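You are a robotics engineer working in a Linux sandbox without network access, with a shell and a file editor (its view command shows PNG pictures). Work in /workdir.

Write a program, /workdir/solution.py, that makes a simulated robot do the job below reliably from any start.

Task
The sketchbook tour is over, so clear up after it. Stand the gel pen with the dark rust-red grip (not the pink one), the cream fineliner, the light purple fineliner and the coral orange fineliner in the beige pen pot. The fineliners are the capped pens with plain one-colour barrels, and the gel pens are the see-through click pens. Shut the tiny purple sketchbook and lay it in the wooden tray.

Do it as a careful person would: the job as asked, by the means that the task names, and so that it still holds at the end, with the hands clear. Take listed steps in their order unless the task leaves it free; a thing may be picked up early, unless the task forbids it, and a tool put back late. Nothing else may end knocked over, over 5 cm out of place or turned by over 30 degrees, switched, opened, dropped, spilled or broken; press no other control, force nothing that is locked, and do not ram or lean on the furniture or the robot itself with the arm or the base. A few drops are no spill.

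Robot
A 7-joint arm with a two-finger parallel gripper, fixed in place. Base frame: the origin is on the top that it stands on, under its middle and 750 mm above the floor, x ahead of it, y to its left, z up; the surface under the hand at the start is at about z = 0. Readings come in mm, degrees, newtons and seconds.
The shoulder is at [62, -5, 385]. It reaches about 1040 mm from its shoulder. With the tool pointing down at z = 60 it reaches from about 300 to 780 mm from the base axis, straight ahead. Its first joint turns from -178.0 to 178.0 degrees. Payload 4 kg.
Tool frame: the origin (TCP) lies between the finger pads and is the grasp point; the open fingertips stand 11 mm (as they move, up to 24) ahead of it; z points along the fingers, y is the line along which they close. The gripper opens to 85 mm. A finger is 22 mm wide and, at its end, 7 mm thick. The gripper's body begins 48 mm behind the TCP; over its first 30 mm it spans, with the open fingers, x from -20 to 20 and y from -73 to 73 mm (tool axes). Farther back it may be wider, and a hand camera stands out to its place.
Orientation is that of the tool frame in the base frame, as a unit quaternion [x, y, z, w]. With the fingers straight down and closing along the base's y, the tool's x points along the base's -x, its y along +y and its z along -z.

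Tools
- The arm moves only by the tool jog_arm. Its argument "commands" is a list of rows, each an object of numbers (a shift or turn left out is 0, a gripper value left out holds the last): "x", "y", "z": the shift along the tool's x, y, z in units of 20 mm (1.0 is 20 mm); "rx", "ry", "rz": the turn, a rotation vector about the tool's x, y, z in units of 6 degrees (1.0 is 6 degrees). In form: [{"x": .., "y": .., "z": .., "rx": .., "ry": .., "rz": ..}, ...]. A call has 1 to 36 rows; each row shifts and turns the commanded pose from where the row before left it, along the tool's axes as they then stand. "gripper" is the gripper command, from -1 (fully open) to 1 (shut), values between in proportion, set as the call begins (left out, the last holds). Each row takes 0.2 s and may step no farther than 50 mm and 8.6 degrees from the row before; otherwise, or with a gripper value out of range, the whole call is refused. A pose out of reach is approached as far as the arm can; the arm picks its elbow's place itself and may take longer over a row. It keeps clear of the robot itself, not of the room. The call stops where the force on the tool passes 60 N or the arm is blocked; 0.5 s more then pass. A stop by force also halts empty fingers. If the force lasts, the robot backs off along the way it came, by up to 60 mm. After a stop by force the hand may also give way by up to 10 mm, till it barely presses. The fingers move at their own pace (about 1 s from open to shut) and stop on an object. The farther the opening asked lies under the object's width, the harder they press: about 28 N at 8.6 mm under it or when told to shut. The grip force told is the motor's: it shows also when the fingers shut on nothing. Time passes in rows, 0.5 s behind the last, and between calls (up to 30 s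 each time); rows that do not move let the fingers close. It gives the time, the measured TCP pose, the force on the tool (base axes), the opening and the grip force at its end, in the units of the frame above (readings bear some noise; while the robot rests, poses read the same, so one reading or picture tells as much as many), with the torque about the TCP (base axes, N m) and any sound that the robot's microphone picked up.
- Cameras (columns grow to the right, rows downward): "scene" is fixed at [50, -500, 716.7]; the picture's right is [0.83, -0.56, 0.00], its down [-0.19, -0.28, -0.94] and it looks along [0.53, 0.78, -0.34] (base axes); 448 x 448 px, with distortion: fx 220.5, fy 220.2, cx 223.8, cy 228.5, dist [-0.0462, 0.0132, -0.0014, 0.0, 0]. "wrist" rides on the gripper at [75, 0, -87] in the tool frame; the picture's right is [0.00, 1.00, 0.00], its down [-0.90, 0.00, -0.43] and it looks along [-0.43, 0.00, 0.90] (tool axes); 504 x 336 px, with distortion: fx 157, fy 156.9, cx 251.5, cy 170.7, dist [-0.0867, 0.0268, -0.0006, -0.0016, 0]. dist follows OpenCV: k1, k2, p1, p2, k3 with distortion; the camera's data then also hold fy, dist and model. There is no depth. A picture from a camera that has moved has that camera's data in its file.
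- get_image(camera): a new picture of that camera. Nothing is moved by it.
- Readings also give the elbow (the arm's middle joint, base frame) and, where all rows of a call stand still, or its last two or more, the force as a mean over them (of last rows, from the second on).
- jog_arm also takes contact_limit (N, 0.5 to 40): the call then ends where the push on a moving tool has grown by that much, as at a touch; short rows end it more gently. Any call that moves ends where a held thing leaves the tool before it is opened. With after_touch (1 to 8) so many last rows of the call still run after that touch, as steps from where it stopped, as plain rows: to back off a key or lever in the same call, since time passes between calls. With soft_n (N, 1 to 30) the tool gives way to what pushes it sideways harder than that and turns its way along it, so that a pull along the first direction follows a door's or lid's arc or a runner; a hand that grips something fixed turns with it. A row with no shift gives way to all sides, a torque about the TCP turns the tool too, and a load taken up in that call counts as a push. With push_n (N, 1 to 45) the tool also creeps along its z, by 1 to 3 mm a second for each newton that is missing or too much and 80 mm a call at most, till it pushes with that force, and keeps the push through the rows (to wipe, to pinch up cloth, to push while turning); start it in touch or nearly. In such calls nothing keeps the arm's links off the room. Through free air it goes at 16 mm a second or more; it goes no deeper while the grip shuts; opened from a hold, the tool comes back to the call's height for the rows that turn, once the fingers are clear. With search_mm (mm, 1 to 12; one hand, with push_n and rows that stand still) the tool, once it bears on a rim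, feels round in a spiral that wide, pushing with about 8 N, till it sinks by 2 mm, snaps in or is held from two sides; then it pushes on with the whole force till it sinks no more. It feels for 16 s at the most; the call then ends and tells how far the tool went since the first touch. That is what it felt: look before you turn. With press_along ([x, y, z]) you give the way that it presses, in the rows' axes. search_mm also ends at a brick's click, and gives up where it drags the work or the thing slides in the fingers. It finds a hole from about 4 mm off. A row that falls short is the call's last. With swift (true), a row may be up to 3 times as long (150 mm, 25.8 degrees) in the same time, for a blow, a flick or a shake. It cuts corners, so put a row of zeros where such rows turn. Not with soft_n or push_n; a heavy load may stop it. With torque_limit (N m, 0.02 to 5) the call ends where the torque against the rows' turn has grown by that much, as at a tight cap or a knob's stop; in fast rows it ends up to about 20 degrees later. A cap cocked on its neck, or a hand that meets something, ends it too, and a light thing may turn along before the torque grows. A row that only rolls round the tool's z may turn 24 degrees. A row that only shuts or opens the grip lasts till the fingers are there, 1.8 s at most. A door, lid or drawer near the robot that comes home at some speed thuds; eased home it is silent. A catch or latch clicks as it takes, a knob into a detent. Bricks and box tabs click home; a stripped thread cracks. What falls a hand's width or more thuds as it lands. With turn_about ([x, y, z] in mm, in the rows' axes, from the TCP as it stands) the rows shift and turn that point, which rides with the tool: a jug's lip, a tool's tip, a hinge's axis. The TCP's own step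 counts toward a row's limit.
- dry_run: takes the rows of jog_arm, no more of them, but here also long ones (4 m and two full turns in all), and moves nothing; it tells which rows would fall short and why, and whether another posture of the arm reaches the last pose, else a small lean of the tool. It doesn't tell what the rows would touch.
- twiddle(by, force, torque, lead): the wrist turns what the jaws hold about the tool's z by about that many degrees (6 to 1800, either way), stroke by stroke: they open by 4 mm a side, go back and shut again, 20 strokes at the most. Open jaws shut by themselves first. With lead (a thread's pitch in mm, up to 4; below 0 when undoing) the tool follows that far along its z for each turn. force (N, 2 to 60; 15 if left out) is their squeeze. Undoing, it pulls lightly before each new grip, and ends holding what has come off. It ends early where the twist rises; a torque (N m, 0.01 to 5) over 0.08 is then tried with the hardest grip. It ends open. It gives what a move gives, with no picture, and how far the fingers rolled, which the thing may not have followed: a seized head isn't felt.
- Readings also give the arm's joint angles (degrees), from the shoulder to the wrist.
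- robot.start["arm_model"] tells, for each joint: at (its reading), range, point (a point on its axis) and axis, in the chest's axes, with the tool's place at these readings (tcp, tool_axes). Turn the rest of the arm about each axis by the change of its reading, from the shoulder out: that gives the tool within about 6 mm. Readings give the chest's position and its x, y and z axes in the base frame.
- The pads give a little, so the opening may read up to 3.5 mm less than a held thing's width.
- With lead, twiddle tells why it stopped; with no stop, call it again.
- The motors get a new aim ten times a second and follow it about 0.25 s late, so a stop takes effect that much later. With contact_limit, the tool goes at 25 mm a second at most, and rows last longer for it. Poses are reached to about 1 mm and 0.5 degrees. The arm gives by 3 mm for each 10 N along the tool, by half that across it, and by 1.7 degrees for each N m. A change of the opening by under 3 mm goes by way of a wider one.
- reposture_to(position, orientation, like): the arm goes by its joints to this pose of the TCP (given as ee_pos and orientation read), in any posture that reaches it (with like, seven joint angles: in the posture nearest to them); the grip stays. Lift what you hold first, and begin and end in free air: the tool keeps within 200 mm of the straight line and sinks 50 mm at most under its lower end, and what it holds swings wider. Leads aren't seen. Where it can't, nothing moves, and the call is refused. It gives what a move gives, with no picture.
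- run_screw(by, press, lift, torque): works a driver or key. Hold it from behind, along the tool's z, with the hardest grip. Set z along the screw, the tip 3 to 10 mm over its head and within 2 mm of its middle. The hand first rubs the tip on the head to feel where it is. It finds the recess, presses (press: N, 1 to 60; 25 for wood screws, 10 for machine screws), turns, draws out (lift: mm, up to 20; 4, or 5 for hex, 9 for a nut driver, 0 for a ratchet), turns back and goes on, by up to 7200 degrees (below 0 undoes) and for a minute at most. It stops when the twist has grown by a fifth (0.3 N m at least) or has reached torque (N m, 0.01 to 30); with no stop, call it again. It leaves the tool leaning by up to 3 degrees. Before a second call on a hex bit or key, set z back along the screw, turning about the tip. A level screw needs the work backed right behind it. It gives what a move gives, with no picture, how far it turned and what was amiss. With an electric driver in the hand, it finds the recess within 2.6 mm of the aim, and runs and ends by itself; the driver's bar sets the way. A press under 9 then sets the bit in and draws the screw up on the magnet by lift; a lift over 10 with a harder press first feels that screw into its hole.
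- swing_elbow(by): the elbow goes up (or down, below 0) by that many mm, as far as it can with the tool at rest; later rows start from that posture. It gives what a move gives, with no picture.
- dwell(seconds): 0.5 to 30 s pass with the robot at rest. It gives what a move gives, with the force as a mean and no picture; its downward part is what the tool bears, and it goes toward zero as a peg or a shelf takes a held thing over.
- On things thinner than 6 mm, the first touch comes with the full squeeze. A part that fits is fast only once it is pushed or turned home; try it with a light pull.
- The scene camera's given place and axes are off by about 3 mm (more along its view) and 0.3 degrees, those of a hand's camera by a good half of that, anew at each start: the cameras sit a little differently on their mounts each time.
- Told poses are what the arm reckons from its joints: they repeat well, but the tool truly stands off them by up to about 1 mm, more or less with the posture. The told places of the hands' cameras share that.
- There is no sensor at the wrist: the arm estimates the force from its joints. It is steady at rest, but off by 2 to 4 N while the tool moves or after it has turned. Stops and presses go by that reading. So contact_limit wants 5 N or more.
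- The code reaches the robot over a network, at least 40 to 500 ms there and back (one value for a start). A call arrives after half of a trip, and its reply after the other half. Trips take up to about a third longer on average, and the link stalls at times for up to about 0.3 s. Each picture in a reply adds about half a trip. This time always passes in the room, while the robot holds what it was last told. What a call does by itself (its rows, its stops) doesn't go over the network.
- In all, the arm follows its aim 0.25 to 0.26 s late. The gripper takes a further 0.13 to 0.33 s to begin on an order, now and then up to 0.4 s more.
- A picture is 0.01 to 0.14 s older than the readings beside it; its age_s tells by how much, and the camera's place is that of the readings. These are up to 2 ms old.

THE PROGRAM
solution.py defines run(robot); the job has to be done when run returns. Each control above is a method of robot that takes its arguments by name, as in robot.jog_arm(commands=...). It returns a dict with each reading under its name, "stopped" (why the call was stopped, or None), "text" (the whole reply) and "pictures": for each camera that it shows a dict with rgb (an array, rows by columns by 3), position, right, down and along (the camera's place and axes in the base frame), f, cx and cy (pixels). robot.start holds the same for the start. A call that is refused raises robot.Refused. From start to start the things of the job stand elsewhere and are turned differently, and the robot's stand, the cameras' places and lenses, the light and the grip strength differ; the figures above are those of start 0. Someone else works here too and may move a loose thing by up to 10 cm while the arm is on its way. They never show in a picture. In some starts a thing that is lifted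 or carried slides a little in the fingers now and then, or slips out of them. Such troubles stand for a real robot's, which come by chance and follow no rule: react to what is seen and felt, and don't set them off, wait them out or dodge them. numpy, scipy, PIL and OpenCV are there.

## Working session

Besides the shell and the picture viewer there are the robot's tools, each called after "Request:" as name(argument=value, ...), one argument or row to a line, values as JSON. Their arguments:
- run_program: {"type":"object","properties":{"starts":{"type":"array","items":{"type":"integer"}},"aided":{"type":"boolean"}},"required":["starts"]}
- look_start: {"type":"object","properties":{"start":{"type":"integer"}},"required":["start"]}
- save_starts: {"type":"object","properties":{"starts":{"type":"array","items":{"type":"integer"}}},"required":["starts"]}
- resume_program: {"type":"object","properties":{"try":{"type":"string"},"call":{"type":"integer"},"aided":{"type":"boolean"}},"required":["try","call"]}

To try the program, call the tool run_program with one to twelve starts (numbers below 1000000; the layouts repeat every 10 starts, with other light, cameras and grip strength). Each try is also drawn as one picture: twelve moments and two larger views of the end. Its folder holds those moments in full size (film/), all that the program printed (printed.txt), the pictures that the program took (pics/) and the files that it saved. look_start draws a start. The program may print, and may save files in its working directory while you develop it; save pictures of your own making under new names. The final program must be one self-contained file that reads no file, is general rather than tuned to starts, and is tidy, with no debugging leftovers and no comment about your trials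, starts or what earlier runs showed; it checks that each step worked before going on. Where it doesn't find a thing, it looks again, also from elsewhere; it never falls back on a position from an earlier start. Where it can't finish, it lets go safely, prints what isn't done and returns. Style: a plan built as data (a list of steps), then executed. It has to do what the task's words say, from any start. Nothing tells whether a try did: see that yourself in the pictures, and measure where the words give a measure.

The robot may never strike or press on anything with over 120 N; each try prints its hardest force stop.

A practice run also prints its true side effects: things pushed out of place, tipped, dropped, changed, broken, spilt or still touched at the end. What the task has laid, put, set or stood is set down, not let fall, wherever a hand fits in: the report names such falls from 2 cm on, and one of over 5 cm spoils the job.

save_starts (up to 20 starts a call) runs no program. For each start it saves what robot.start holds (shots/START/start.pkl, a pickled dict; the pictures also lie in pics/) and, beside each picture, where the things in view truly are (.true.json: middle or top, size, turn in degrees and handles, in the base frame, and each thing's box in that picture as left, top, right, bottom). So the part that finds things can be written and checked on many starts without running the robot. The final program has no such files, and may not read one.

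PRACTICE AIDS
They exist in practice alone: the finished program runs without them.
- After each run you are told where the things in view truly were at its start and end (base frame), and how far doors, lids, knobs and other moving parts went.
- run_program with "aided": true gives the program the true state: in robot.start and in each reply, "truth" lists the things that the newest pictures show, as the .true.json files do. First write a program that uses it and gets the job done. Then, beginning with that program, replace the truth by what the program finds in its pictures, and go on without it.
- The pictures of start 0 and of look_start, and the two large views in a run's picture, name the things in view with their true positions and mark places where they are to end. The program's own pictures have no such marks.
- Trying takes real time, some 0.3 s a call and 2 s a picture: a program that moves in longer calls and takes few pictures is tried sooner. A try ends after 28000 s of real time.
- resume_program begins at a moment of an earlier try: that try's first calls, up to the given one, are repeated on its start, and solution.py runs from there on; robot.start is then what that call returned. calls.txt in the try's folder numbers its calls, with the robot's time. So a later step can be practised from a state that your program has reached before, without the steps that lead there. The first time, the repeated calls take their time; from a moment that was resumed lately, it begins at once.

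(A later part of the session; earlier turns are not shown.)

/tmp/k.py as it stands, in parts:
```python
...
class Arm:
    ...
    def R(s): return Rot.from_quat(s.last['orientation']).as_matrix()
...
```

View /workdir/v/a.png

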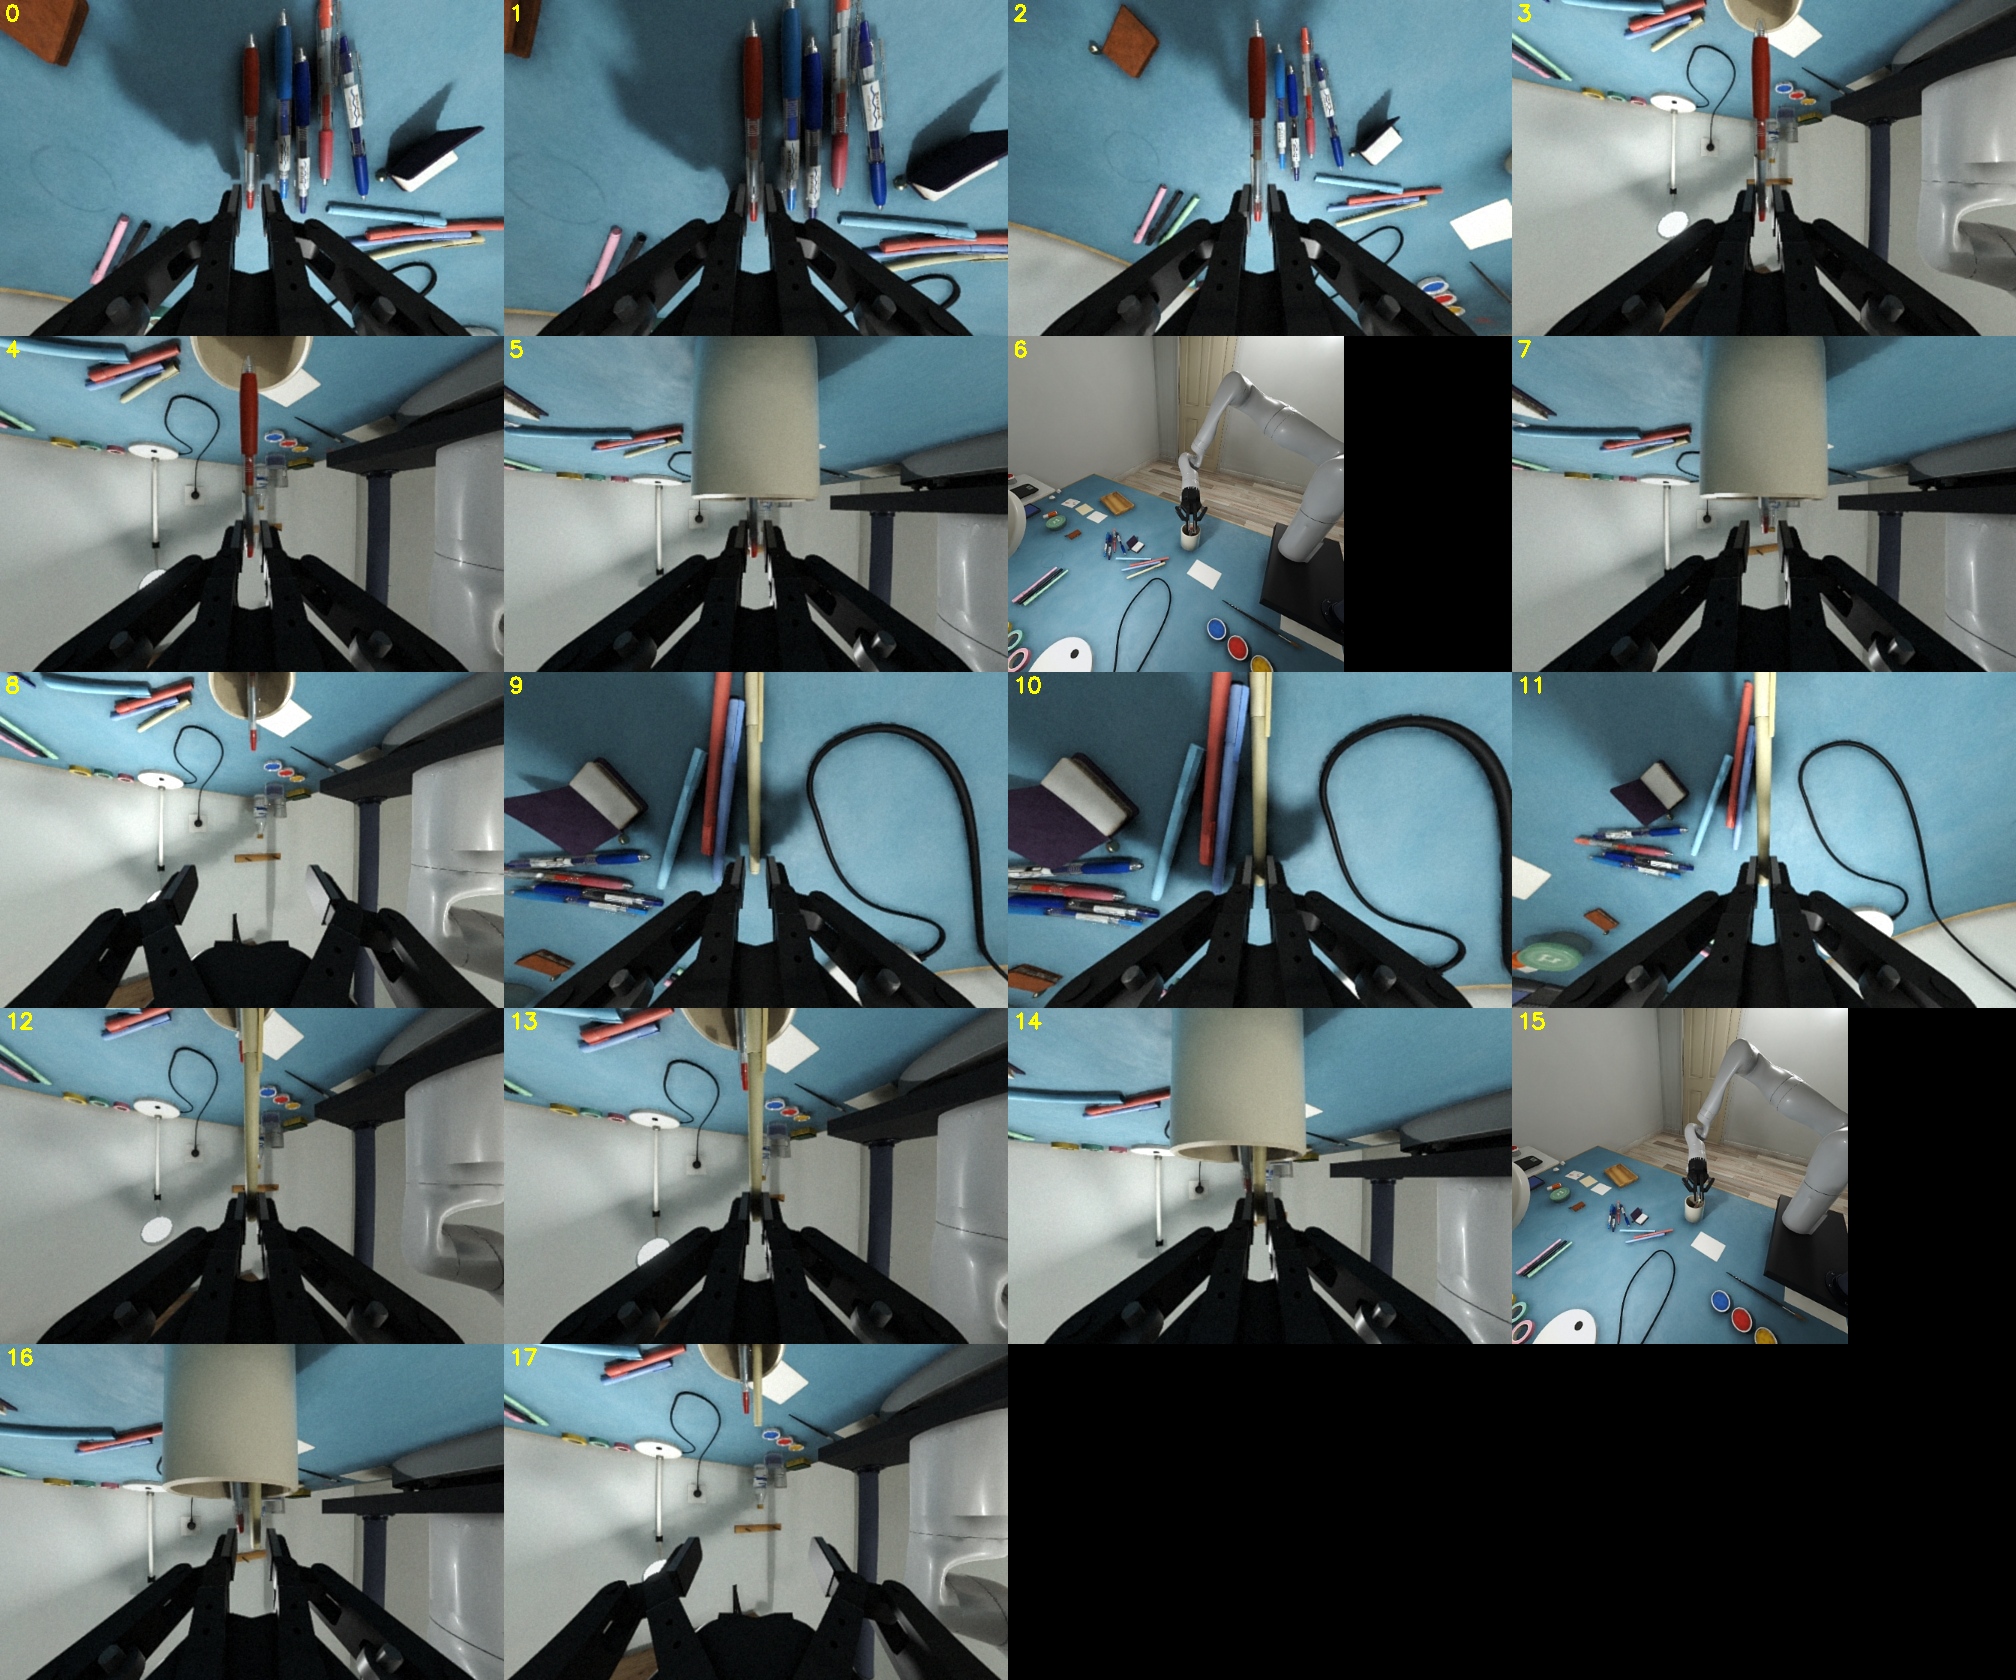

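View /workdir/v/b.png

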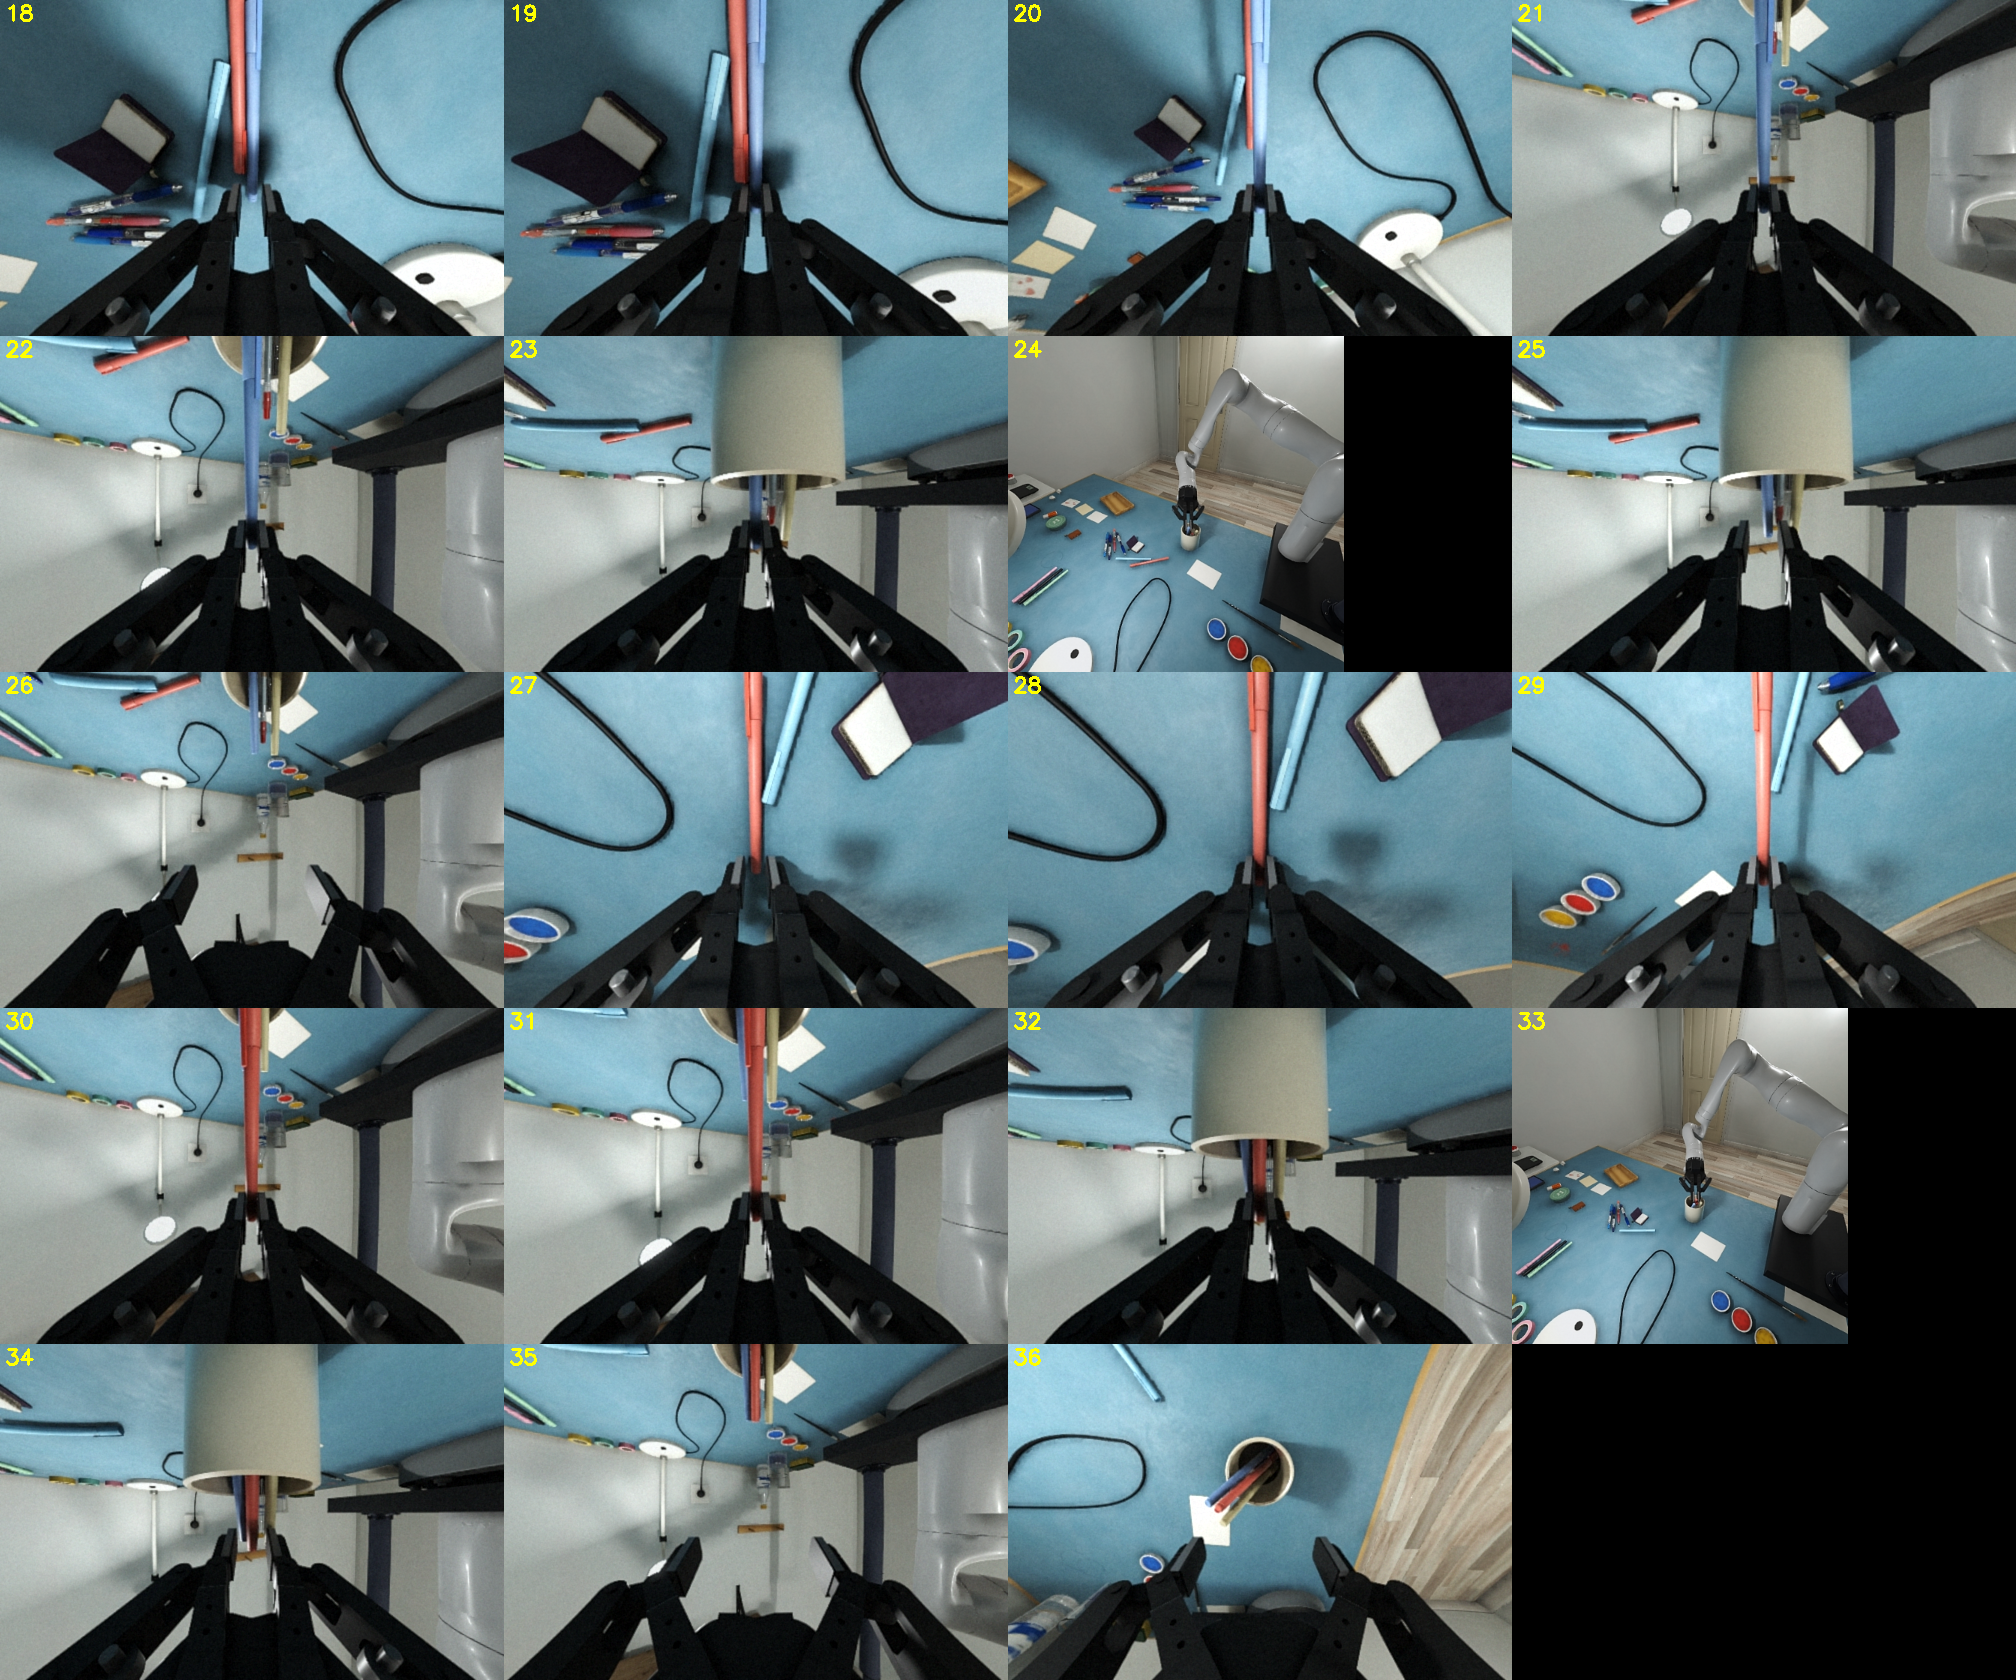

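View /workdir/v/c.png

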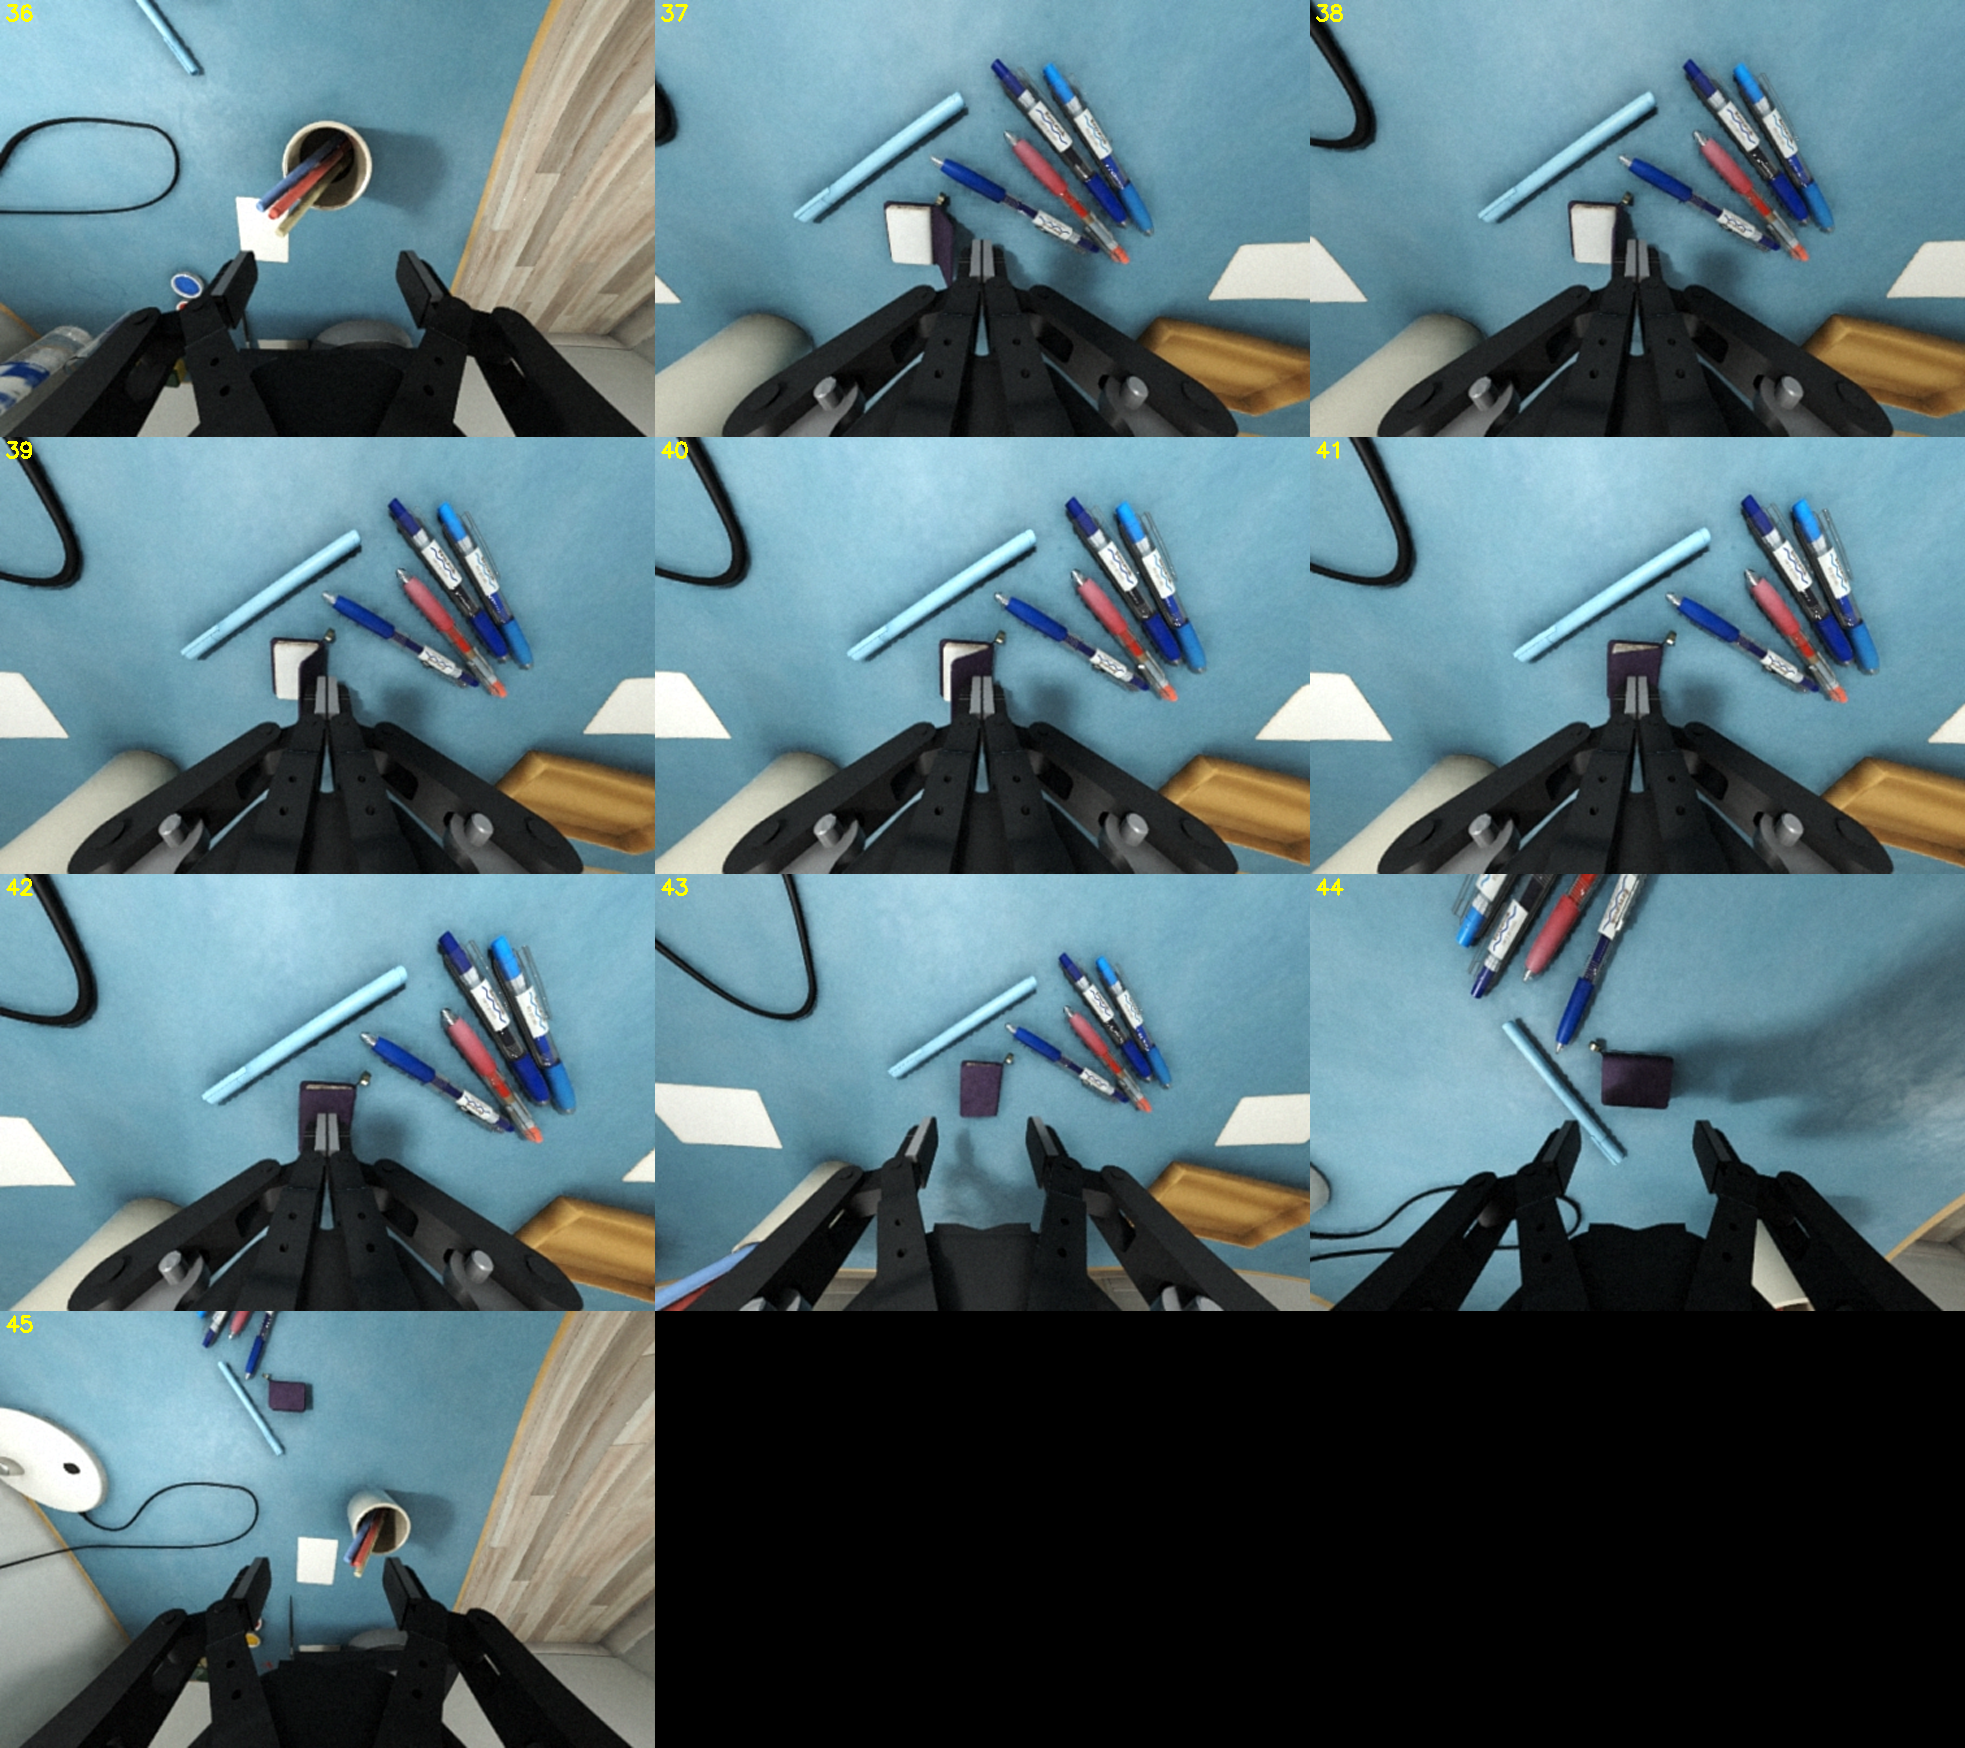

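```bash
cd /workdir; cat > /tmp/g.py <<'EOF'
import pickle,cv2,numpy as np
from scipy.spatial.transform import Rotation as Rot
def proj(c,P):
    d=(np.asarray(P,float)-c['position'])@np.array([c['right'],c['down'],c['along']]).T
    x,y=d[...,0]/d[...,2],d[...,1]/d[...,2]; k1,k2,p1,p2,k3=c['dist']; r=x*x+y*y; g=1+k1*r+k2*r*r
    return np.stack([c['cx']+c['f']*(x*g+2*p1*x*y+p2*(r+2*x*x)),c['cy']+c['fy']*(y*g+p1*(r+2*y*y)+2*p2*x*y)],-1)
out=[]
for i in (3,8,14,19):
    d=pickle.load(open(f'shots/{i}/start.pkl','rb')); c=d['pictures']['scene']; p=np.array(d['ee_pos']); R=Rot.from_quat(d['orientation']).as_matrix()
    im=cv2.resize(c['rgb'],None,fx=4,fy=4,interpolation=cv2.INTER_CUBIC); im=(255*(im/255)**.6).astype(np.uint8)
    for x in range(-100,151,25):
        for z in range(-250,26,25):
            u=proj(c,p+R@[x,0,z])*4+1.5; cv2.circle(im,tuple(map(int,u)),2,(255,0,0) if x%100==0 and z%100==0 else (0,255,0),-1)
    u=(proj(c,p+R@[20,0,-100])*4).astype(int); im=np.pad(im,((500,500),(500,500),(0,0)))
    out.append(im[u[1]+100:u[1]+900,u[0]+150:u[0]+850])
cv2.imwrite('v/a.png',np.vstack([np.hstack(out[:2]),np.hstack(out[2:])])[...,::-1])
out=[]
for i,cam,z,c0 in((10,'scene',100,(0,0)),(0,'scene',100,(0,0)),(10,'wrist',15,(485,500))):
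    c=pickle.load(open(f'shots/{i}/start.pkl','rb'))['pictures'][cam]
    X,Y=np.meshgrid(np.arange(-300,300)+c0[0],np.arange(300,-300,-1)+c0[1]); u=proj(c,np.stack([X,Y,X*0+z],-1)).astype(np.float32)
    im=cv2.remap(c['rgb'],u[...,0],u[...,1],1); im[::100]=255; im[:,::100]=255; out.append(im)
cv2.imwrite('v/b.png',np.hstack(out)[...,::-1])
EOF
python3 /tmp/g.py
```

```text
(no output)
```

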